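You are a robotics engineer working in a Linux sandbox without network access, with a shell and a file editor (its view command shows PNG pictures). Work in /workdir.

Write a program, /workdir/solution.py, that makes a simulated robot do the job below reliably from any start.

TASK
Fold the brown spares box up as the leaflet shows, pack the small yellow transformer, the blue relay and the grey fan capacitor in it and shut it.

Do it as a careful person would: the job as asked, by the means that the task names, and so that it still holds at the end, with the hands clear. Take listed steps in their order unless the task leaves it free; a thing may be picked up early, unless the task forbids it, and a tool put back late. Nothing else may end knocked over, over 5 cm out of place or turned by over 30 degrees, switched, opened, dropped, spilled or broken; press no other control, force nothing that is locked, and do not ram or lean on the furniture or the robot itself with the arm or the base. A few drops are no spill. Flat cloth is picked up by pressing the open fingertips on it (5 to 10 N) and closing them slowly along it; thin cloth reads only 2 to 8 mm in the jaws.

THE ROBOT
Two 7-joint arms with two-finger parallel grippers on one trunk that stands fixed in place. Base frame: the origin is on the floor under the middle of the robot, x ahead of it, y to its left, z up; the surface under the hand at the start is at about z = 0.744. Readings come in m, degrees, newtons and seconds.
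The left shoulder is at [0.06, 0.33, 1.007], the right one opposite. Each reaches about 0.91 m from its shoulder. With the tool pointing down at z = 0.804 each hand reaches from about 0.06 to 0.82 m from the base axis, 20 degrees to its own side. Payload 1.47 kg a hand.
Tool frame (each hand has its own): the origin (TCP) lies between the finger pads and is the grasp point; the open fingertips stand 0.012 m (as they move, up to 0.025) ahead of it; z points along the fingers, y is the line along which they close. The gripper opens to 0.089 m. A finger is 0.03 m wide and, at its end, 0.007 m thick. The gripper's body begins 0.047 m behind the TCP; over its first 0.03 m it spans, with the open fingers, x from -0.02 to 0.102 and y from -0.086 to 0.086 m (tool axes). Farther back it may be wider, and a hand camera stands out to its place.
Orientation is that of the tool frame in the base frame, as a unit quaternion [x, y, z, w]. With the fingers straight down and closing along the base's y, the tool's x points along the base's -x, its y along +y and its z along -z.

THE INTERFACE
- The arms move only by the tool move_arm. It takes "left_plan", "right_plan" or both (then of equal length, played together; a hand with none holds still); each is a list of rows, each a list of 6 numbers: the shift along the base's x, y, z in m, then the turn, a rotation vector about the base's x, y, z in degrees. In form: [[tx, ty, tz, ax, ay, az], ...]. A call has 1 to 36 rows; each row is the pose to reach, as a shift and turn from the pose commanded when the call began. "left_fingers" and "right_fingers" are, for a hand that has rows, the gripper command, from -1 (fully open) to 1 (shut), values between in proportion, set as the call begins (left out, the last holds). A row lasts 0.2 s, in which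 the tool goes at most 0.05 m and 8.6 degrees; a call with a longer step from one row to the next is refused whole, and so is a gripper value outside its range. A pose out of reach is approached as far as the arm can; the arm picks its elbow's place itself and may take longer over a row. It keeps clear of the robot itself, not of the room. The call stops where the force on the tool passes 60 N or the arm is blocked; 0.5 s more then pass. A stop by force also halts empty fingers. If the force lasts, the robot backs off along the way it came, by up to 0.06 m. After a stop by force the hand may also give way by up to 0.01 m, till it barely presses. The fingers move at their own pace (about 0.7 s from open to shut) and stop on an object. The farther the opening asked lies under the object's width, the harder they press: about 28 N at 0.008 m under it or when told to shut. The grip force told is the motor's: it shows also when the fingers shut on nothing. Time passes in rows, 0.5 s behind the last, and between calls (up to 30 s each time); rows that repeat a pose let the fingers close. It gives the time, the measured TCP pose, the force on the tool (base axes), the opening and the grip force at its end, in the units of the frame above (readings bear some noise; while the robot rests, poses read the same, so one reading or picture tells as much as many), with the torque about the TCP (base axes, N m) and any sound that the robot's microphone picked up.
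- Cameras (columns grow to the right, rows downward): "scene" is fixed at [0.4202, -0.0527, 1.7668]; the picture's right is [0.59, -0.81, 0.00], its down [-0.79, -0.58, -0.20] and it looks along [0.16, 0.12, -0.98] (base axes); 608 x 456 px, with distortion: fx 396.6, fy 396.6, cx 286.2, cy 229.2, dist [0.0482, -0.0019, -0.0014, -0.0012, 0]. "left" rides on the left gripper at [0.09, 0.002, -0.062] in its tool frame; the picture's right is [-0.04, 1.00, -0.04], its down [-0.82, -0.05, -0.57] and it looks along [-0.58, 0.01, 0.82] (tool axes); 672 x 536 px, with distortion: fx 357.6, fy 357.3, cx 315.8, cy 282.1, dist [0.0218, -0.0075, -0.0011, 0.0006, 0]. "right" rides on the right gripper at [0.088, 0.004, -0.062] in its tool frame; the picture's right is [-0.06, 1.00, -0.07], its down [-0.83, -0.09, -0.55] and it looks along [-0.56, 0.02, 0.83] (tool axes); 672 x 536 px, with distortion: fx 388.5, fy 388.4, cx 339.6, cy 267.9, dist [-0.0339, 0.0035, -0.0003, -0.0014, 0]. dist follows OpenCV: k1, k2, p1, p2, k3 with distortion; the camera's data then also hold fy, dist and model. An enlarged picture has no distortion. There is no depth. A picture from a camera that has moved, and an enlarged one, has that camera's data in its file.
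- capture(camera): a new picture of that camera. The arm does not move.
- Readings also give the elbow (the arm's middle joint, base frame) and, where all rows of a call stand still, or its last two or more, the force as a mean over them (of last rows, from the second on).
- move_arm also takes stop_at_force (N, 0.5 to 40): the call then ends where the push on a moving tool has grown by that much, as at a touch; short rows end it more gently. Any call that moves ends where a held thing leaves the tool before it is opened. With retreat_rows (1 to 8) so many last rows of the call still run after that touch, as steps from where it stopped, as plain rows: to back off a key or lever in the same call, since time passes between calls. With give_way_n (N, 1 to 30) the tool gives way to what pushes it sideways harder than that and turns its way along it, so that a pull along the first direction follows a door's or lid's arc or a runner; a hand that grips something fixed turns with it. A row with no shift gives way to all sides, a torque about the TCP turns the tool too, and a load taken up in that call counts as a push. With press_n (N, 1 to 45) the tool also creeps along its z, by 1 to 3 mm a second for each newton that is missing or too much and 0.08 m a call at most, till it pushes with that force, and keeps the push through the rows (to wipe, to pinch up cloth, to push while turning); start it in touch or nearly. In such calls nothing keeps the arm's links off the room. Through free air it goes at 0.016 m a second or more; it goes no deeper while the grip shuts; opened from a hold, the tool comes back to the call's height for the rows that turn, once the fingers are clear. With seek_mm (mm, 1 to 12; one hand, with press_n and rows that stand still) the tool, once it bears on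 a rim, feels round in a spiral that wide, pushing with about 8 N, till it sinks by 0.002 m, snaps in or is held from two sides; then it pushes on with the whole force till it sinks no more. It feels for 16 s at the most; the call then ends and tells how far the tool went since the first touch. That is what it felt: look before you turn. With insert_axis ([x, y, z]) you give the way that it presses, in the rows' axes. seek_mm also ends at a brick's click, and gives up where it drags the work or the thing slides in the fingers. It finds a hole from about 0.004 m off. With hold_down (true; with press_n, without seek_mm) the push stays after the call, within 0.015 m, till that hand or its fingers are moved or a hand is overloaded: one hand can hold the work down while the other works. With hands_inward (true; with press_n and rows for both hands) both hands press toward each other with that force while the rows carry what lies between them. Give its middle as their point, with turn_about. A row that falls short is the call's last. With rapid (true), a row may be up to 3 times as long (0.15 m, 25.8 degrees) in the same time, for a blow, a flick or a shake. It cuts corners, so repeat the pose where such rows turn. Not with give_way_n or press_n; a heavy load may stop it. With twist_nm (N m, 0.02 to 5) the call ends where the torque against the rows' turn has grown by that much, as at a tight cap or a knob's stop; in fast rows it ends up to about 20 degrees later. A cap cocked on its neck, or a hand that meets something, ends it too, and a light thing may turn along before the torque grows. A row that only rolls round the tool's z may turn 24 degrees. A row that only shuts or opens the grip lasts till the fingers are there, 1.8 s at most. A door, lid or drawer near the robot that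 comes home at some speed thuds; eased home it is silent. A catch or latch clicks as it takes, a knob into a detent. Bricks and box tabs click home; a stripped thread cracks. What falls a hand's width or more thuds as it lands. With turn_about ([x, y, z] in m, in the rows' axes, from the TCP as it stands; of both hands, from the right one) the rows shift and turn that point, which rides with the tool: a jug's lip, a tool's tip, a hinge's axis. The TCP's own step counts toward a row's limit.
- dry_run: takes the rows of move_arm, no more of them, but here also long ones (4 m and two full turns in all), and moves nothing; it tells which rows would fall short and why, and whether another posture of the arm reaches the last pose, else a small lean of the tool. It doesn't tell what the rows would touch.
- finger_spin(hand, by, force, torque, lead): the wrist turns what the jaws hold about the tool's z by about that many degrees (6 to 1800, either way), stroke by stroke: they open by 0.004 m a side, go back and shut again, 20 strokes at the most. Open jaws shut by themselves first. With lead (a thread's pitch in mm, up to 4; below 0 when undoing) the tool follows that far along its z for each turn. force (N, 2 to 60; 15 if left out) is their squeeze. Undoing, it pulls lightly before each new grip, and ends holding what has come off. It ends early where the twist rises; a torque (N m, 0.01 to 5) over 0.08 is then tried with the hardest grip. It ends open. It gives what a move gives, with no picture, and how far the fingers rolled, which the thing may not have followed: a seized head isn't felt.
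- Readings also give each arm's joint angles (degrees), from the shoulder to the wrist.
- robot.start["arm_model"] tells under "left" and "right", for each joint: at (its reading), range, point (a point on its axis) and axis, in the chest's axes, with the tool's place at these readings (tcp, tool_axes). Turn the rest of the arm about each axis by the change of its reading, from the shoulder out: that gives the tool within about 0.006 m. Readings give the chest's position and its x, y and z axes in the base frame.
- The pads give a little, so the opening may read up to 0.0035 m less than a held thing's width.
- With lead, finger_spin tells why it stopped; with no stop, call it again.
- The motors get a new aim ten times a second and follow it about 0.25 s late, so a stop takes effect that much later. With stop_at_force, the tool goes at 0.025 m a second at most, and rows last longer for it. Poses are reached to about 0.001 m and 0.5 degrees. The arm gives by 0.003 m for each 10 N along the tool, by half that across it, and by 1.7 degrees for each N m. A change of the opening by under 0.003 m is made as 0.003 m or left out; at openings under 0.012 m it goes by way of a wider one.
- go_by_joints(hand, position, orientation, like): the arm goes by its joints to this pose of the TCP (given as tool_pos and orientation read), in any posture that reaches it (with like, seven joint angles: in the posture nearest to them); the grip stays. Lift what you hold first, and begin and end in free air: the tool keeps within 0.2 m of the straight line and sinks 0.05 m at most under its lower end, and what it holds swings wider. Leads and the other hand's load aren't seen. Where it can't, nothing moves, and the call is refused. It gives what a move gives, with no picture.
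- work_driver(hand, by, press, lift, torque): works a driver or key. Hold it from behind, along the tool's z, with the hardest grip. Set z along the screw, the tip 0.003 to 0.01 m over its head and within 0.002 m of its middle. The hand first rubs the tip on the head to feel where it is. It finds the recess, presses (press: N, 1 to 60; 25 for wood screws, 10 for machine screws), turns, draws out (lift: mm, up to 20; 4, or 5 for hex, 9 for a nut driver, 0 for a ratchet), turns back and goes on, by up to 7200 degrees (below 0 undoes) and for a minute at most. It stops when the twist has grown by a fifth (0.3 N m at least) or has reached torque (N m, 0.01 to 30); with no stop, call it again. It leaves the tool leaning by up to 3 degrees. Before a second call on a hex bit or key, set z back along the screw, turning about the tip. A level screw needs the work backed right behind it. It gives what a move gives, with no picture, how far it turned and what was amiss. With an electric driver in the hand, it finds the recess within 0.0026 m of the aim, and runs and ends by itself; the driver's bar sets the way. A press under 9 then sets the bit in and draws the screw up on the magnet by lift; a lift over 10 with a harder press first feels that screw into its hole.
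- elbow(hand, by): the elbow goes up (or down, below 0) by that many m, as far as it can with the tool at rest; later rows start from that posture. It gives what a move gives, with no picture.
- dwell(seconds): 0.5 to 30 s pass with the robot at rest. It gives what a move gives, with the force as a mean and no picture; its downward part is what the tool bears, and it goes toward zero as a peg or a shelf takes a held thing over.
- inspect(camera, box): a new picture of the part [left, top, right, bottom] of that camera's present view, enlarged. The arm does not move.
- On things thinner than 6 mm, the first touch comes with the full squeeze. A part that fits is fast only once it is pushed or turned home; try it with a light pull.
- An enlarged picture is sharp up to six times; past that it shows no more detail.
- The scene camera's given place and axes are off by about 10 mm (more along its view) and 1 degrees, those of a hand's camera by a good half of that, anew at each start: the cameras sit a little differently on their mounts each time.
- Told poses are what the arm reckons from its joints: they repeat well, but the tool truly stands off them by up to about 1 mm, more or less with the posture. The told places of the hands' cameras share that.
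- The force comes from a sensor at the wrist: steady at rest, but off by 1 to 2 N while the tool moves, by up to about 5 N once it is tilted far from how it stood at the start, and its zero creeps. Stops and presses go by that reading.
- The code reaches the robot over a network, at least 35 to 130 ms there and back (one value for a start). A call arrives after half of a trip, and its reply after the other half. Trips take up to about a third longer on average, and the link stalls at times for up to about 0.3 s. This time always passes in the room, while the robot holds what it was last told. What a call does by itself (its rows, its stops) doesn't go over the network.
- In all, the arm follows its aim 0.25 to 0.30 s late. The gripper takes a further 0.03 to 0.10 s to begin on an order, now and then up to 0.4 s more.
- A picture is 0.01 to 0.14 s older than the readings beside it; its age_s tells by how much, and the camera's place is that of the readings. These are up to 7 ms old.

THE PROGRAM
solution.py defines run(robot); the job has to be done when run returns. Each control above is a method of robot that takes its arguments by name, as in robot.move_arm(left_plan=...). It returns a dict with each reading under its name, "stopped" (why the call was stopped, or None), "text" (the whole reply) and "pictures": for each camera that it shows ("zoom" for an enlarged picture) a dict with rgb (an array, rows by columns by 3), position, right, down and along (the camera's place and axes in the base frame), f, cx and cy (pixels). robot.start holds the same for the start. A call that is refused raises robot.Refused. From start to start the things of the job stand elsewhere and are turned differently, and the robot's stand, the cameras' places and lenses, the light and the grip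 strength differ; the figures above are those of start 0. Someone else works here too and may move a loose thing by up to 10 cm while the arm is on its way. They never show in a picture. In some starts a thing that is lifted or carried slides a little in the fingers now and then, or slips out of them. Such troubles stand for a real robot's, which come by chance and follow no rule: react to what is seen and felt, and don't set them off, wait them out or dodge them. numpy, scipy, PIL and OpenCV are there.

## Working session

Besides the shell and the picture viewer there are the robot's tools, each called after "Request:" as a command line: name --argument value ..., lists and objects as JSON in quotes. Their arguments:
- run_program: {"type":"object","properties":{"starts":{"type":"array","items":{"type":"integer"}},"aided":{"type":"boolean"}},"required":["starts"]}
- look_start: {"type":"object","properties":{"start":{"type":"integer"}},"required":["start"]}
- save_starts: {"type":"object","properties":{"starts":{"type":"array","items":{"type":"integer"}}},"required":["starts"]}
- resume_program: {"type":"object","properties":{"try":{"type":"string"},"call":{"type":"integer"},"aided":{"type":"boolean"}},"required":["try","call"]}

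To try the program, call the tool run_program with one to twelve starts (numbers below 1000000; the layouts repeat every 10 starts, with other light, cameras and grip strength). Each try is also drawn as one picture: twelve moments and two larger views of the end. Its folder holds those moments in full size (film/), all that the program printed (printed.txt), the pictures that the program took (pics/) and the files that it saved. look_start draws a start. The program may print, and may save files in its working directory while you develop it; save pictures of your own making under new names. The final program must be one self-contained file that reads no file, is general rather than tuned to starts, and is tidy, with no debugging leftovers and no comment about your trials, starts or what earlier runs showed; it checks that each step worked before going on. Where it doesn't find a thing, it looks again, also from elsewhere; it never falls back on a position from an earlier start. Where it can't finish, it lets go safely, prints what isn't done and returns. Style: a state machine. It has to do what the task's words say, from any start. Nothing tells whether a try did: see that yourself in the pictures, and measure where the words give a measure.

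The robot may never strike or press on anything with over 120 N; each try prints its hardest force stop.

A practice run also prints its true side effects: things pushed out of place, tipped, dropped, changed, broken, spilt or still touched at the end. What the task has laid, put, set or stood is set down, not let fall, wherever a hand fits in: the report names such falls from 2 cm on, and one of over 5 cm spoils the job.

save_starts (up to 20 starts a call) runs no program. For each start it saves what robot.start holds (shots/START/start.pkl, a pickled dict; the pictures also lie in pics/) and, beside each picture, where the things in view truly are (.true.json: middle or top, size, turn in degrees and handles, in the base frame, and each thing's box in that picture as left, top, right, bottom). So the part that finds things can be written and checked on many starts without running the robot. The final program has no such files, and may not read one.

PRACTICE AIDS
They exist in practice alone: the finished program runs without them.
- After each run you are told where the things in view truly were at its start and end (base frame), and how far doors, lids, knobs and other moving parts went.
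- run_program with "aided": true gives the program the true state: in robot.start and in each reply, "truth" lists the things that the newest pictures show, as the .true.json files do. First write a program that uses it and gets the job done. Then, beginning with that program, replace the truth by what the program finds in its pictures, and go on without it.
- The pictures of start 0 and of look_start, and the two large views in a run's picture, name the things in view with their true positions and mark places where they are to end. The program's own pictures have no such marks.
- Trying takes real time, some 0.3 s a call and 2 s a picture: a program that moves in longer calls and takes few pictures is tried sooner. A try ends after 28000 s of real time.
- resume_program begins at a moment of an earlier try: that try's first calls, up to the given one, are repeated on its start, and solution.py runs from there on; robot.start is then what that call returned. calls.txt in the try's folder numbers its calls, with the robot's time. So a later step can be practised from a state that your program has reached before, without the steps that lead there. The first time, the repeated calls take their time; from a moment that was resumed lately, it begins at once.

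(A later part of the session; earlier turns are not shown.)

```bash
        if self.box.place[0] > self.bench.origin[0] + 0.12 or self.box.place[1] > 0.15:
            self.hover("right", aside=0.3)
            self.drag({"left": (0, 0.055)}, self.on_bench(*HALFWAY, self.box.place[2] - self.bench.yaw))
        else:
            self.drag({"left": (0, 0.22), "right": (0.06, 0.05)}, self.on_bench(*OVER_EDGE))

    def sides(self):
        """fold the sides up"""
        self.look(*[name for name in PANELS if f"{name.split()[0]} side" in self.bends and "wing" not in name])
        low = [hand for hand in HANDS if self.box.angle[hand + " side"] < SIDE_UP]
        if not low:
            return self.ears
        if self.bends or self.lies_at(OVER_EDGE):
            self.fold_side(low[0])
        else:
            self.to_edge()
        return self.sides

    def ears(self):
        """fold the ears in"""
        self.look(*[name for name in self.bends if "ear" in name])
        for hand in HANDS:
            wanted = {hand + " front ear": FRONT_EAR_IN, hand + " back ear": BACK_EAR_IN}
            names = [name for name, angle in wanted.items() if self.box.angle[name] < angle]
            if names:
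                self.fold_ears(hand, names)
                return self.ears
        return self.front_wall

    def front_wall(self):
        """raise the front wall"""
        self.look("front")
        if self.box.angle["front"] > WALL_RAISED:
            return self.roll
        self.raise_front()
        return self.front_wall

    def roll(self):
        """roll the inner wall over and lock its tabs"""
        self.look("front", "inner")
        if self.box.angle["front"] > 80 and self.box.angle["inner"] > 165:
            if self.locked:
                return self.back_wall
            self.lock_tabs()
        elif self.lies_at(SIDEWAYS):
            self.locked = False
            self.roll_front()
        else:
            self.drag({"left": (0, 0.24), "right": (0, 0.04)}, self.on_bench(*SIDEWAYS))
        return self.roll

    def back_wall(self):
        """raise the back wall"""
        self.look("back", "lid")
        if self.box.angle["back"] > WALL_RAISED:
            return self.wings
        if self.bench.local(self.box.panel("lid").point((-0.106, 0.108, 0)))[0] < -0.024:
            self.raise_back()
        else:
            self.drag({"left": (0, 0.24), "right": (0, 0.02)}, self.on_bench(*SIDEWAYS))
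        return self.back_wall

    def wings(self):
        """fold the lid's wings in"""
        self.look("back", "lid", "left wing", "right wing")
        flat = [side for side in HANDS[::-1] if self.box.angle[side + " wing"] < WING_IN]
        if not flat:
            return self.flap
        self.take_lid()
        for side in flat:
            self.fold_wing(side)
        self.carry(PACKING)
        self.arms.go("left", self.lid_way()[::-1])
        self.arms.let_go("left", 0.03, 0.08)
        self.arms.shift("left", 0.06 * UP)
        return self.wings

    def flap(self):
        """fold the lid's flap in"""
        self.look("flap")
        if self.box.angle["flap"] > FLAP_IN:
            return self.pack
        self.fold_flap()
        return self.flap

    def pack(self):
        """pack the parts"""
        self.look()
        self.hover("left", aside=0.34)
        for name, berth in BERTH.items():
            if name in self.packed:
                continue
            part = self.find(name)
            if self.in_box(part):
                self.packed.add(name)
                continue
            berth = self.box.frame.child((*berth, CARD), np.eye(3))
            self.pick(part)
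            self.put(berth.origin, berth.yaw, wall=self.box.frame.point((BERTH[name][0], -0.135, 0)))
            self.parts[name] = Part(berth, part.size)
            return self.pack
        return self.shut

    def shut(self):
        """shut the lid"""
        self.look("back", "lid", "flap")
        if self.box.angle["back"] + self.box.angle["lid"] > 176 and self.box.angle["flap"] > 60:
            return None
        self.shut_lid()
        self.box = self.box.bent({"back": 88, "lid": 92, "flap": 86})
        return self.shut

    # -- the machine

    def withdraw(self):
        """Sets down what is held, lets go and lifts both hands clear."""
        arms = self.arms
        if self.loaded and arms.reading["right_finger_force"] > 5:
            arms.shift("right", 0.1 * DOWN, stop_at_force=3)
        self.loaded = False
        for hand in HANDS[::-1]:
            if arms.opening(hand) > 0.001:
                arms.set_jaw(hand, min(arms.opening(hand) + 0.02, JAW_MAX))
            arms.aim[hand] = arms.pose(hand)
            if arms.fingertips(hand)[2] < self.box.table + 0.2:
                arms.shift(hand, -0.07 * arms.aim[hand][1][:, 2], step=0.015)
                arms.aim[hand] = arms.pose(hand)
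                arms.shift(hand, (self.box.table + 0.22 - arms.aim[hand][0][2]) * UP)

    def run(self, state=None):
        steps = [self.survey, self.clear, self.sides, self.ears, self.front_wall, self.roll,
                 self.back_wall, self.wings, self.flap, self.pack, self.shut]
        state, visits = state or steps[0], Counter()
        while state and visits[state] < VISITS:
            visits[state] += 1
            try:
                state = state()
            except (Trouble, self.robot.Refused) as trouble:
                print(f"While trying to {state.__doc__}: {trouble}")
                try:
                    self.withdraw()
                except (Trouble, self.robot.Refused) as trouble:
                    print(f"While withdrawing: {trouble}")
        if state:
            print("Not done: " + "; ".join(step.__doc__ for step in steps[steps.index(state):]))


def run(robot):
    Job(robot).run()
E
cat > dev/t_true.py <<'E'


LONG={'left side':'left side','right side':'right side','left front ear':'left front ear','right front ear':'right front ear','left back ear':'left back ear','right back ear':'right back ear','front':'front wall','back':'back wall','lid':'lid','flap':'lid flap','left wing':'left lid wing','right wing':'right lid wing'}
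PNAME={'capacitor':'grey fan capacitor','relay':'blue relay','transformer':'small yellow transformer'}
def true_box(T,table=None):
    b=T['box']; A=dict.fromkeys(PANELS,0.0)
    for k,n in LONG.items():
        if n in T: A[k]=T[n]['now']
    A['inner']=T.get('wall top',{'now':0})['now']+T.get('inner wall',{'now':0})['now']
    return Box((*b['centre'][:2],b['yaw']),table or b['centre'][2]-0.0015,A)
def true_part(T,name,table):
    t=T[PNAME[name]]; s=t['size']; cap=name=='capacitor'
    return Part(Frame((*t['centre'][:2],table),turn('z',t['yaw']+90*cap)),np.array([s[1],s[0],s[2]] if cap else s))
EDGES={}
class TrueSight:
    def __init__(s,robot): s.robot=robot; s.n=0
    def shoot(s,hand):
        s.robot.capture(camera=hand); s.n+=1; r=s.robot.now
        return dict(n=s.n-1,hand=hand,pos=r[hand+'_tool_pos'],quat=r[hand+'_orientation'])
    def note(s,kind,views,box,**kw):
        with open('looks.pkl','ab') as f: pickle.dump(dict(kind=kind,call=s.robot.n,views=views,T=s.robot.T,prior=(box.place,box.table,box.angle),**kw),f)
    def track(s,box,views,creases): s.note('track',views,box,creases=creases); return true_box(s.robot.T,box.table)
    def find_blank(s,views,box): s.note('blank',views,box); return true_box(s.robot.T)
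    def calibrate(s,views,box): s.note('calibrate',views,box); log('TABLE',box.table,s.robot.T['box']['foot_top_z']); return box
    def find_bench(s,views,box):
        s.note('bench',views,box); x,a=EDGES[min(EDGES,key=lambda k:np.hypot(*(box.place[:2]-k)))]
        return Frame((x,0,box.table),turn('z',a))
    def find_part(s,name,views,box,bench): s.note('part',views,box,name=name); return true_part(s.robot.T,name,box.table)
E
python3 - <<'E'
import pickle
f=open('/workdir/runs/036_start0/calls.pkl','rb')
while True:
    n,kw,r=pickle.load(f)
    if n=='capture': print([k for k in r]); break
f=open('/workdir/runs/025_start0/calls.pkl','rb')
while True:
    n,kw,r=pickle.load(f)
    if r.get('stopped'): print(r['stopped']); break
s=pickle.load(open('/workdir/shots/0/start.pkl','rb')); print({k:v for k,v in s['pictures']['left'].items() if k!='rgb'})
E
cat runs/036_start0/pics/343_right.json
```

```text
/dev/vda        252G  1.7G   80G   3% /
['stopped', 'text', 'taken', 'truth']
stopped in row 1 (right hand): the force on the tool changed by as much as was asked; the commanded pose now lies on the row's line, as far along as the tool got
{'position': array([0.3303, 0.1961, 1.0882]), 'right': array([0.0394, 0.9985, 0.036 ]), 'down': array([ 0.8168, -0.0529,  0.5746]), 'along': array([ 0.5756,  0.0068, -0.8177]), 'f': 357.6, 'cx': 315.8, 'cy': 282.1, 'fy': 357.3, 'dist': array([ 0.0218, -0.0075, -0.0011,  0.0006,  0.    ]), 'model': 'radial', 'age_s': 0.027}
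{"position": [0.6546, -0.0214, 0.8972], "right": [-0.0608, -0.9101, -0.4099], "down": [-0.8314, -0.181, 0.5253], "along": [-0.5524, 0.3727, -0.7457], "f": 388.5, "cx": 339.6, "cy": 267.9, "fy": 388.4, "dist": [-0.0339, 0.0035, -0.0003, -0.0014, 0], "model": "radial", "age_s": 0.022}
```

```bash
cd /workdir && ls -la . dev && cat dev/a_motion.py
```

```text
.:
total 72
drwxr-xr-x  9 agent agent  4096 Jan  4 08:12 .
drwxr-xr-x 22 root  root   4096 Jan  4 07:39 ..
drwxr-xr-x  2 agent agent  4096 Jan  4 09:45 __pycache__
drwxr-xr-x  2 agent agent  4096 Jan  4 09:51 dev
drwxr-xr-x  2 agent agent  4096 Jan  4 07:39 pics
drwxr-xr-x 37 agent agent  4096 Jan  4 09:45 runs
drwxr-xr-x 22 agent agent  4096 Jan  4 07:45 shots
-rw-r--r--  1 agent agent 29339 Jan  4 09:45 solution.py
drwxr-xr-x  3 agent agent  4096 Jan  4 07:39 start0
drwxr-xr-x  2 agent agent  4096 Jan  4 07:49 tmp

dev:
total 180
drwxr-xr-x 2 agent agent  4096 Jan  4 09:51 .
drwxr-xr-x 9 agent agent  4096 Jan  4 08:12 ..
-rw-r--r-- 1 agent agent  8253 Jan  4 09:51 a_motion.py
-rw-r--r-- 1 agent agent  3646 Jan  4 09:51 b_model.py
-rwxr-xr-x 1 agent agent   120 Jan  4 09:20 brief.sh
-rw-r--r-- 1 agent agent   243 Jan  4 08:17 calls.py
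-rw-r--r-- 1 agent agent 29288 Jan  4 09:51 d_job.py
-rw-r--r-- 1 agent agent  5137 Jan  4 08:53 dbg.py
-rw-r--r-- 1 agent agent  1005 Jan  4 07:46 e1.py
-rw-r--r-- 1 agent agent   507 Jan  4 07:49 e2.py
-rw-r--r-- 1 agent agent   634 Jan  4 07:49 e2b.py
-rw-r--r-- 1 agent agent   989 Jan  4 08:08 e3.py
-rw-r--r-- 1 agent agent   498 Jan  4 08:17 e4.py
-rw-r--r-- 1 agent agent   240 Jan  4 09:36 e5.py
-rw-r--r-- 1 agent agent   902 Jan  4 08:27 e6.py
-rw-r--r-- 1 agent agent 19046 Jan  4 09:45 fold.py
-rw-r--r-- 1 agent agent 19046 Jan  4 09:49 fold_v1.py
-rw-r--r-- 1 agent agent   466 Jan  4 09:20 joints.py
-rwxr-xr-x 1 agent agent   231 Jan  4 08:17 last.sh
-rw-r--r-- 1 agent agent  4178 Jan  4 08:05 lib0.py
-rwxr-xr-x 1 agent agent    83 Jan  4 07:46 mk.sh
-rw-r--r-- 1 agent agent   551 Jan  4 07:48 mont.py
-rw-r--r-- 1 agent agent  4916 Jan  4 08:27 motion.py
-rw-r--r-- 1 agent agent  2005 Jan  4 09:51 t_true.py
-rw-r--r-- 1 agent agent  1428 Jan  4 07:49 vis0.py
"""Folds the spares box, packs the three parts in it and shuts it.

The box is tracked by fitting a jointed model of the blank to edges in the hand cameras' pictures.
Each state of the job looks first, acts only on what is still undone, and names the next state.
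"""
import re
from collections import Counter
from typing import NamedTuple

import cv2
import numpy as np
from scipy.optimize import least_squares
from scipy.spatial.transform import Rotation

HANDS = ("left", "right")
SIDE = {"left": -1, "right": 1}
OTHER = {"left": "right", "right": "left"}
SHOULDER = {"left": np.array([0.06, 0.33, 1.007]), "right": np.array([0.06, -0.33, 1.007])}
ELBOW_UP = [0, 5, 0, 120, 0, 65, 0]
JAW_MAX = 0.0889
FINGERTIP = np.array([0.015, 0.0065])  # half the size of the shut fingers' end
UPRIGHT = np.diag([1.0, -1.0, -1.0])
UP = np.array([0.0, 0.0, 1.0])
DOWN = -UP


# ---------------------------------------------------------------- geometry

def turn(axis, degrees):
    c, s = np.cos(np.radians(degrees)), np.sin(np.radians(degrees))
    shift = "xyz".index(axis)
    return np.roll([[1, 0, 0], [0, c, -s], [0, s, c]], (shift, shift), (0, 1))


def attitude(camera, to_x=0.0, to_y=0.0):
    """Fingers down, camera at the azimuth `camera`, wrist leaning towards +x and +y."""
    return turn("y", to_x) @ turn("x", -to_y) @ turn("z", camera) @ UPRIGHT


def sweep(first, last, step):
    return np.linspace(first, last, int(np.ceil(abs(last - first) / step)) + 1)


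def wrapped(degrees, period=360):
    return (degrees + period / 2) % period - period / 2


def moved(pose, by):
    return pose[0] + by, pose[1]


def tip_ahead(opening):
    """How far the fingertips stand ahead of the TCP."""
    return np.sqrt(0.055 ** 2 - (0.0355 - (JAW_MAX - opening) / 2) ** 2) - 0.030


def spare_reach(hand, pose):
    """How much the arm could still stretch at this pose."""
    p, r = pose
    to_shoulder = SHOULDER[hand] - (p - 0.247 * r[:, 2])
    along = to_shoulder @ r[:, 2]
    return 0.649 - np.hypot(along, np.linalg.norm(to_shoulder - along * r[:, 2]) - 0.076)


class Frame:
    """A place and axes in the base frame. Its methods take points and attitudes in its own axes."""

    def __init__(self, origin, axes):
        self.origin, self.axes = np.array(origin, float), axes

    @property
    def yaw(self):
        return np.degrees(np.arctan2(self.axes[1, 0], self.axes[0, 0]))

    def point(self, p):
        return self.origin + np.array(p) @ self.axes.T

    def local(self, p):
        return (np.array(p) - self.origin) @ self.axes

    def child(self, offset, rotation):
        return Frame(self.point(offset), self.axes @ rotation)

    def tool(self, point, att, jaw=0.0, finger=0):
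        """Tool pose with the middle of the fingertips, or the edge of pad `finger` (+-1), at a point."""
        r = self.axes @ att
        return self.point(point) - r @ [0, finger * jaw / 2, tip_ahead(jaw)], r

    def touch(self, point, att, push):
        """Tool pose in which the leading edge of the shut fingers, pushing along `push`, is at a point."""
        lead = np.clip(5 * (np.array(push) @ att)[:2], -1, 1) * FINGERTIP
        return self.tool(np.array(point) - att[:, :2] @ lead, att)

    def bear(self, point, att, push):
        """Like touch, but the middle of the fingertips stays over the point while they roll."""
        rise = np.abs(np.array(push) @ att)[:2] @ FINGERTIP
        return self.tool(np.array(point) - rise * np.array(push), att)


class Trouble(Exception):
    """A step did not go as planned."""


# ---------------------------------------------------------------- arms

class Arms:
    """Moves the hands through absolute poses (position, rotation matrix)."""

    def __init__(self, robot):
        self.robot = robot
        self.reading = robot.start
        self.aim = {hand: self.pose(hand) for hand in HANDS}

    def pose(self, hand):
        return (np.array(self.reading[hand + "_tool_pos"]),
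                Rotation.from_quat(self.reading[hand + "_orientation"]).as_matrix())

    def opening(self, hand):
        return self.reading[hand + "_gripper_width"]

    def fingertips(self, hand):
        p, r = self.pose(hand)
        return p + r[:, 2] * tip_ahead(self.opening(hand))

    def give(self, hand):
        """How far the load on a hand has pushed it off its aim."""
        return self.pose(hand)[0] - self.aim[hand][0]

    def _rows(self, ways, step, angle):
        rows = {hand: [self.aim[hand]] for hand in ways}
        for i in range(max(map(len, ways.values()))):
            legs = {}
            for hand, way in ways.items():
                (p0, r0), (p1, r1) = rows[hand][-1], way[min(i, len(way) - 1)]
                legs[hand] = p0, r0, p1 - p0, Rotation.from_matrix(r1 @ r0.T).as_rotvec()
            count = int(np.ceil(max(max(np.linalg.norm(d) / step, np.degrees(np.linalg.norm(v)) / angle, 1)
                                    for _, _, d, v in legs.values()) - 1e-6))
            for hand, (p0, r0, d, v) in legs.items():
                rows[hand] += [(p0 + d * k / count, Rotation.from_rotvec(v * k / count).as_matrix() @ r0)
                               for k in range(1, count + 1)]
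        return {hand: poses[1:] for hand, poses in rows.items()}

    def move(self, ways, jaws=None, step=0.04, angle=8.0, carrying=False, **options):
        """Leads each hand through its poses. Tells whether an asked-for touch ended the move."""
        rows = self._rows(ways, step, angle)
        for hand, opening in (jaws or {}).items():
            options[hand + "_fingers"] = float(np.clip(1 - 2 * opening / JAW_MAX, -1, 1))
        while all(rows.values()):
            plans = {}
            for hand, poses in rows.items():
                p0, r0 = self.aim[hand]
                plans[hand + "_plan"] = [
                    np.r_[p - p0, Rotation.from_matrix(r @ r0.T).as_rotvec(degrees=True)].tolist()
                    for p, r in poses[:36]]
            self.reading = self.robot.move_arm(**plans, **options)
            why = self.reading["stopped"]
            short = [f"{key}: {value}" for key, value in self.reading.items() if "out of reach" in key]
            for hand, poses in rows.items():
                self.aim[hand] = self.pose(hand) if why or short else poses[:36][-1]
            if short:
                raise Trouble(short[0])
            if not why:
                rows = {hand: poses[36:] for hand, poses in rows.items()}
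            elif "left the tool" in why and not carrying:
                # Empty fingers that come off the card are reported as a lost load.
                done = int(re.search(r"row (\d+)", why).group(1)) - 1
                rows = self._rows({hand: poses[min(done, len(poses) - 1):] for hand, poses in rows.items()},
                                  step, angle)
            elif "as was asked" in why:
                return True
            else:
                raise Trouble(why)
        return False

    def go(self, hand, way, jaw=None, **options):
        return self.move({hand: way}, None if jaw is None else {hand: jaw}, **options)

    def approach(self, hand, way, **options):
        """A move on which the hand should meet nothing."""
        if self.go(hand, way, stop_at_force=6, **options):
            raise Trouble(f"the {hand} hand met something on its way")

    def shift(self, hand, by, **options):
        return self.go(hand, [moved(self.aim[hand], by)], **options)

    def set_jaw(self, hand, opening):
        self.go(hand, [self.aim[hand]] * 2, jaw=opening)

    def let_go(self, hand, jaw, back):
        self.set_jaw(hand, jaw)
        self.shift(hand, -back * self.aim[hand][1][:, 2])

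    def straighten(self, hand):
        """Brings a drifted elbow back over the arm; the hand must be in free air."""
        if abs(self.reading[hand + "_joint angles"][2]) > 20:
            p, r = self.aim[hand]
            try:
                self.reading = self.robot.go_by_joints(
                    hand=hand, position=p.tolist(), orientation=Rotation.from_matrix(r).as_quat().tolist(),
                    like=ELBOW_UP)
            except self.robot.Refused:
                return
            if self.reading["stopped"]:
                self.aim[hand] = self.pose(hand)
```

```bash
cd /workdir && cat dev/b_model.py dev/t_true.py dev/dbg.py dev/mk.sh dev/last.sh dev/brief.sh
```

```text
# ---------------------------------------------------------------- the box and the parts

CARD = 0.003
HALF_X, HALF_Y = 0.0865, 0.0765  # the base, between its creases; +y is towards the lid
LID_LENGTH = 0.1423
WALL_HEIGHT = 0.0515
EDGE_ON = turn("x", 90)  # in a panel's axes: fingers astride it, pointing at its crease


class Panel(NamedTuple):
    """A panel of the blank. Its x runs along its crease, y away from it, z out of its inner face."""
    parent: str
    crease: np.ndarray
    heading: np.ndarray
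    outline: np.ndarray


def blank_panels():
    """The cutting pattern, given in mm."""
    def mirrored(*half):
        return list(half) + [(-x, y) for x, y in half[::-1]]

    pattern = {
        "base": (None, (0, 0), 0, mirrored((86.5, -76.5), (86.5, 76.5))),
        "front": ("base", (0, -76.5), 180, mirrored((88.2, 0), (88.2, 49))),
        "top": ("front", (0, 49), 0, mirrored((84.5, 0), (84.5, 6.5))),
        "inner": ("top", (0, 6.5), 0, mirrored((84.5, 0), (81, 45.5))),
        "back": ("base", (0, 76.5), 0, mirrored((86.3, 0), (86.3, 48.2))),
        "lid": ("back", (0, 48.2), 0, mirrored((82.5, 0), (82.5, 142.3))),
        "flap": ("lid", (0, 142.3), 0, mirrored((77, 0), (65, 38.5))),
    }
    front_ear = ((3.2, 0), (3.2, 60.2), (36.5, 60.2), (47, 40.2), (47, 0))
    back_ear = ((3.2, 0), (3.2, 55.2), (36, 55.2), (46, 35.2), (46, 0))
    wing = ((6.3, 0), (13, 15), (27, 27), (49, 39.5), (119.3, 39.5), (134.8, 0))
    for name, s in SIDE.items():
        side = name + " side"
        pattern[side] = ("base", (s * 86.5, 0), -90 * s, mirrored((73.3, 0), (73.3, 48.5)))
        pattern[name + " front ear"] = (side, (s * 73.3, 0), -90 * s, [(-s * x, y) for x, y in front_ear])
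        pattern[name + " back ear"] = (side, (-s * 73.3, 0), 90 * s, [(s * x, y) for x, y in back_ear])
        pattern[name + " wing"] = ("lid", (s * 82, 0), -90 * s, [(-s * x, y) for x, y in wing])
    return {name: Panel(parent, np.r_[crease, 0] / 1000, turn("z", heading), np.array(outline) / 1000)
            for name, (parent, crease, heading, outline) in pattern.items()}


PANELS = blank_panels()


class Box:
    """Where the box stands (x, y, yaw, table height) and how far each crease is folded.

    The angle of "inner" is the whole curl of the inner wall against the front wall; the narrow
    wall top between them takes its share of that.
    """

    def __init__(self, place, table, angle=None):
        self.place, self.table = np.array(place, float), table
        self.angle = dict(angle or dict.fromkeys(PANELS, 0.0))
        self.frame = Frame((*self.place[:2], table), turn("z", self.place[2]))

    def at(self, place):
        return Box(place, self.table, self.angle)

    def bent(self, angles):
        return Box(self.place, self.table, {**self.angle, **angles})

    def panel(self, name):
        if name == "base":
            return self.frame.child((0, 0, CARD / 2), np.eye(3))
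        top = np.interp(self.angle["inner"], [0, 92, 179], [0, 74, 84])
        angle = {"top": top, "inner": self.angle["inner"] - top}.get(name, self.angle[name])
        panel = PANELS[name]
        return self.panel(panel.parent).child(panel.crease, panel.heading @ turn("x", angle))

    def outside(self, name, x, y):
        """A point on a panel's outer face and the direction that folds it, in the box's axes."""
        panel = self.panel(name)
        return self.frame.local(panel.point((x, y, -CARD / 2))), panel.axes[:, 2] @ self.frame.axes


class Part(NamedTuple):
    """A part's body: the frame under its middle and its size. It is gripped along its y."""
    frame: Frame
    size: np.ndarray


LONG={'left side':'left side','right side':'right side','left front ear':'left front ear','right front ear':'right front ear','left back ear':'left back ear','right back ear':'right back ear','front':'front wall','back':'back wall','lid':'lid','flap':'lid flap','left wing':'left lid wing','right wing':'right lid wing'}
PNAME={'capacitor':'grey fan capacitor','relay':'blue relay','transformer':'small yellow transformer'}
def true_box(T,table=None):
    b=T['box']; A=dict.fromkeys(PANELS,0.0)
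    for k,n in LONG.items():
        if n in T: A[k]=T[n]['now']
    A['inner']=T.get('wall top',{'now':0})['now']+T.get('inner wall',{'now':0})['now']
    return Box((*b['centre'][:2],b['yaw']),table or b['centre'][2]-0.0015,A)
def true_part(T,name,table):
    t=T[PNAME[name]]; s=t['size']; cap=name=='capacitor'
    return Part(Frame((*t['centre'][:2],table),turn('z',t['yaw']+90*cap)),np.array([s[1],s[0],s[2]] if cap else s))
EDGES={}
class TrueSight:
    def __init__(s,robot): s.robot=robot; s.n=0
    def shoot(s,hand):
        s.robot.capture(camera=hand); s.n+=1; r=s.robot.now
        return dict(n=s.n-1,hand=hand,pos=r[hand+'_tool_pos'],quat=r[hand+'_orientation'])
    def note(s,kind,views,box,**kw):
        with open('looks.pkl','ab') as f: pickle.dump(dict(kind=kind,call=s.robot.n,views=views,T=s.robot.T,prior=(box.place,box.table,box.angle),**kw),f)
    def track(s,box,views,creases): s.note('track',views,box,creases=creases); return true_box(s.robot.T,box.table)
    def find_blank(s,views,box): s.note('blank',views,box); return true_box(s.robot.T)
    def calibrate(s,views,box): s.note('calibrate',views,box); log('TABLE',box.table,s.robot.T['box']['foot_top_z']); return box
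    def find_bench(s,views,box):
        s.note('bench',views,box); x,a=EDGES[min(EDGES,key=lambda k:np.hypot(*(box.place[:2]-k)))]
        return Frame((x,0,box.table),turn('z',a))
    def find_part(s,name,views,box,bench): s.note('part',views,box,name=name); return true_part(s.robot.T,name,box.table)
import pickle
np.set_printoptions(precision=4, suppress=True, linewidth=200)
SHORT={'left side':'LS','right side':'RS','left front ear':'LFE','right front ear':'RFE','left back ear':'LBE','right back ear':'RBE','front wall':'FW','wall top':'WT','inner wall':'IW','back wall':'BW','lid':'LID','lid flap':'FL','left lid wing':'LW','right lid wing':'RW'}
def truth(r):
    return {t['name'].replace('brown spares box ','').replace('brown spares ',''):t for t in r.get('truth',[])}
def log(*a):
    with open('log.txt','a') as f: print(*a,file=f)
class Spy:
    """Logs every call."""
    def __init__(s,robot):
        s._r=robot; s.start=robot.start; s.Refused=robot.Refused; s.n=0; s.last={}; s.now=robot.start; s.T=truth(robot.start)
    def __getattr__(s,name):
        def call(**kw):
            before=s.now; r=getattr(s._r,name)(**kw); s.n+=1; s.now=r if 'left_tool_pos' in r else s.now; T=truth(r); s.T.update(T)
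            o='%d %s t%.0f'%(s.n,name[:4]+''.join(h[0].upper() for h in ('left','right') if h+'_plan' in kw),r.get('time_s',-1))
            cur={k:round(T[n]['now']) for n,k in SHORT.items() if n in T}
            if 'box' in T: cur['box']='(%d,%d,%d)y%gt%g'%(*np.round(np.array(T['box']['centre'])*1000),T['box']['yaw'],T['box']['tilt'])
            for k,v in cur.items():
                if s.last.get(k,0)!=v: o+=' %s%s'%(k,v)
            s.last.update(cur)
            for h in ('left','right'):
                f=r.get(h+'_mean force',r.get(h+'_wrist_force',[0,0,0]))
                if np.linalg.norm(f)>1.5: o+=' F%s(%.1f,%.1f,%.1f)'%(h[0],*f)
                if r.get(h+'_finger_force',0)>2 and r[h+'_gripper_width']>0.0003: o+=' G%s%.1f/%.0fN'%(h[0],r[h+'_gripper_width']*1000,r[h+'_finger_force'])
                if r.get(h+'_elbow',[0,0,2])[2]<1.0: o+=' ELBOW%s%.2f'%(h[0],r[h+'_elbow'][2])
            if name=='move_arm' and 'left_tool_pos' in before:
                c=plan_clearance(before,r,kw)
                if c[0]<0.012: o+=' NEAR%.0f:%s/%s'%(c[0]*1000,c[1],c[2])
                for h in HANDS:
                    q=r[h+'_joint angles']
                    if abs(q[6])>160 or q[3]>170 or abs(q[4])>160 or q[5]<-85: o+=' JOINTS%s%s'%(h[0],np.round(q).astype(int))
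            if r.get('stopped'): o+=' STOP '+r['stopped'][11:80]
            for k,v in r.items():
                if 'sound' in k or 'hear' in k or 'microph' in k: o+=' %s:%s'%(k,v)
                elif 'reach' in k or 'clear' in k: o+=' SHORT %s %s'%(k[0],str(v)[:130])
            log(o)
            with open('calls.pkl','ab') as f: pickle.dump((name,kw,{k:v for k,v in r.items() if k!='pictures'}),f)
            return r
        return call
def true_pose(T):
    b=T['box']; yaw=b['yaw']; o=np.array(b['centre'])
    for n in ('back wall','front wall'):
        pass
    return o,yaw
def snap(robot,centre,half=0.17):
    c=SCENE if 'scene' not in robot.start['pictures'] else robot.start['pictures']['scene']
    if c is None: c=robot.capture(camera='scene')['pictures']['scene']; globals()['SCENE']=c
    d=np.array(centre)-c['position']; z=d@c['along']
    u=c['cx']+c['f']*(d@c['right'])/z; v=c['cy']+c['f']*(d@c['down'])/z; h=c['f']*half/z
    robot.inspect(camera='scene',box=[int(max(0,u-h*1.33)),int(max(0,v-h)),int(min(607,u+h*1.33)),int(min(455,v+h))])
SCENE=None
def _boxes(jaw):
    k=0.05+0.41*jaw; t=tip_ahead(jaw)
    B={'body':((-0.03,-0.052,-0.08),(0.03,0.052,-0.047)),'body2':((-0.0375,-0.05,-0.15),(0.0375,0.05,-0.08)),'block':((-0.056,-0.02,-0.12),(-0.03,0.02,-0.076)),
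       'cam':((0.07,-0.018,-0.1),(0.118,0.022,-0.055)),'bracket':((0.03,-0.008,-0.11),(0.09,0.01,-0.07)),'wrist':((-0.038,-0.038,-0.3),(0.038,0.038,-0.15))}
    for s in (-1,1):
        y=sorted((s*jaw/2,s*(jaw/2+0.008))); B['pad%d'%s]=((-0.015,y[0],t-0.04),(0.015,y[1],t))
        y=sorted((s*jaw/2,s*k)); B['knuckle%d'%s]=((-0.015,y[0],-0.07),(0.015,y[1],t-0.045))
    return {n:(np.array(a),np.array(b)) for n,(a,b) in B.items()}
_G=np.array([(i,j,k) for i in np.linspace(0,1,4) for j in np.linspace(0,1,4) for k in np.linspace(0,1,5)])
def clearance(pl,jl,pr,jr):
    if np.linalg.norm(pl[0]-pr[0])>0.35: return 1,'',''
    best=(1,'','')
    for (pa,ja,pb,jb,sw) in ((pl,jl,pr,jr,1),(pr,jr,pl,jl,-1)):
        A=_boxes(ja); names=list(A); P=np.vstack([a+(b-a)*_G for a,b in A.values()]); Q=((P@pa[1].T+pa[0])-pb[0])@pb[1]
        for n,(a,b) in _boxes(jb).items():
            e=np.maximum(a-Q,Q-b); d=np.linalg.norm(np.maximum(e,0),axis=1)+np.minimum(e.max(1),0); i=d.argmin()
            if d[i]<best[0]: best=(d[i],)+(names[i//len(_G)],n)[::sw]
    return best
def plan_clearance(before,after,kw):
    P={h:(np.array(before[h+'_tool_pos']),Rotation.from_quat(before[h+'_orientation']).as_matrix()) for h in HANDS}
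    n=max(len(kw.get(h+'_plan',[])) for h in HANDS); best=(1,'','')
    for i in range(n):
        Q={h:(P[h][0]+kw[h+'_plan'][i][:3],Rotation.from_rotvec(kw[h+'_plan'][i][3:],degrees=True).as_matrix()@P[h][1]) if h+'_plan' in kw else P[h] for h in HANDS}
        best=min(best,clearance(Q['left'],min(JAW_MAX,after['left_gripper_width']),Q['right'],min(JAW_MAX,after['right_gripper_width'])))
    return best
#!/bin/bash
cd /workdir; cat "$@" > solution.py; python3 -m py_compile solution.py
#!/bin/bash
cd /workdir; d=$(ls -d runs/* | tail -1); echo $d $(tail -1 $d/calls.txt); cat $d/log.txt
fs=$(ls $d/pics/*.png | grep -v '/000_' | tail -n ${1:-6}); [ -n "$fs" ] && python3 dev/mont.py tmp/m.png ${2:-3} ${3:-0.75} $fs
#!/bin/bash
/workdir/dev/last.sh "$@" | sed -E 's/ G[lr][0-9.]+\/[0-9]+N//g' | grep -vE '^[0-9]+ [a-zA-Z_]+ t-?[0-9]+$'
```

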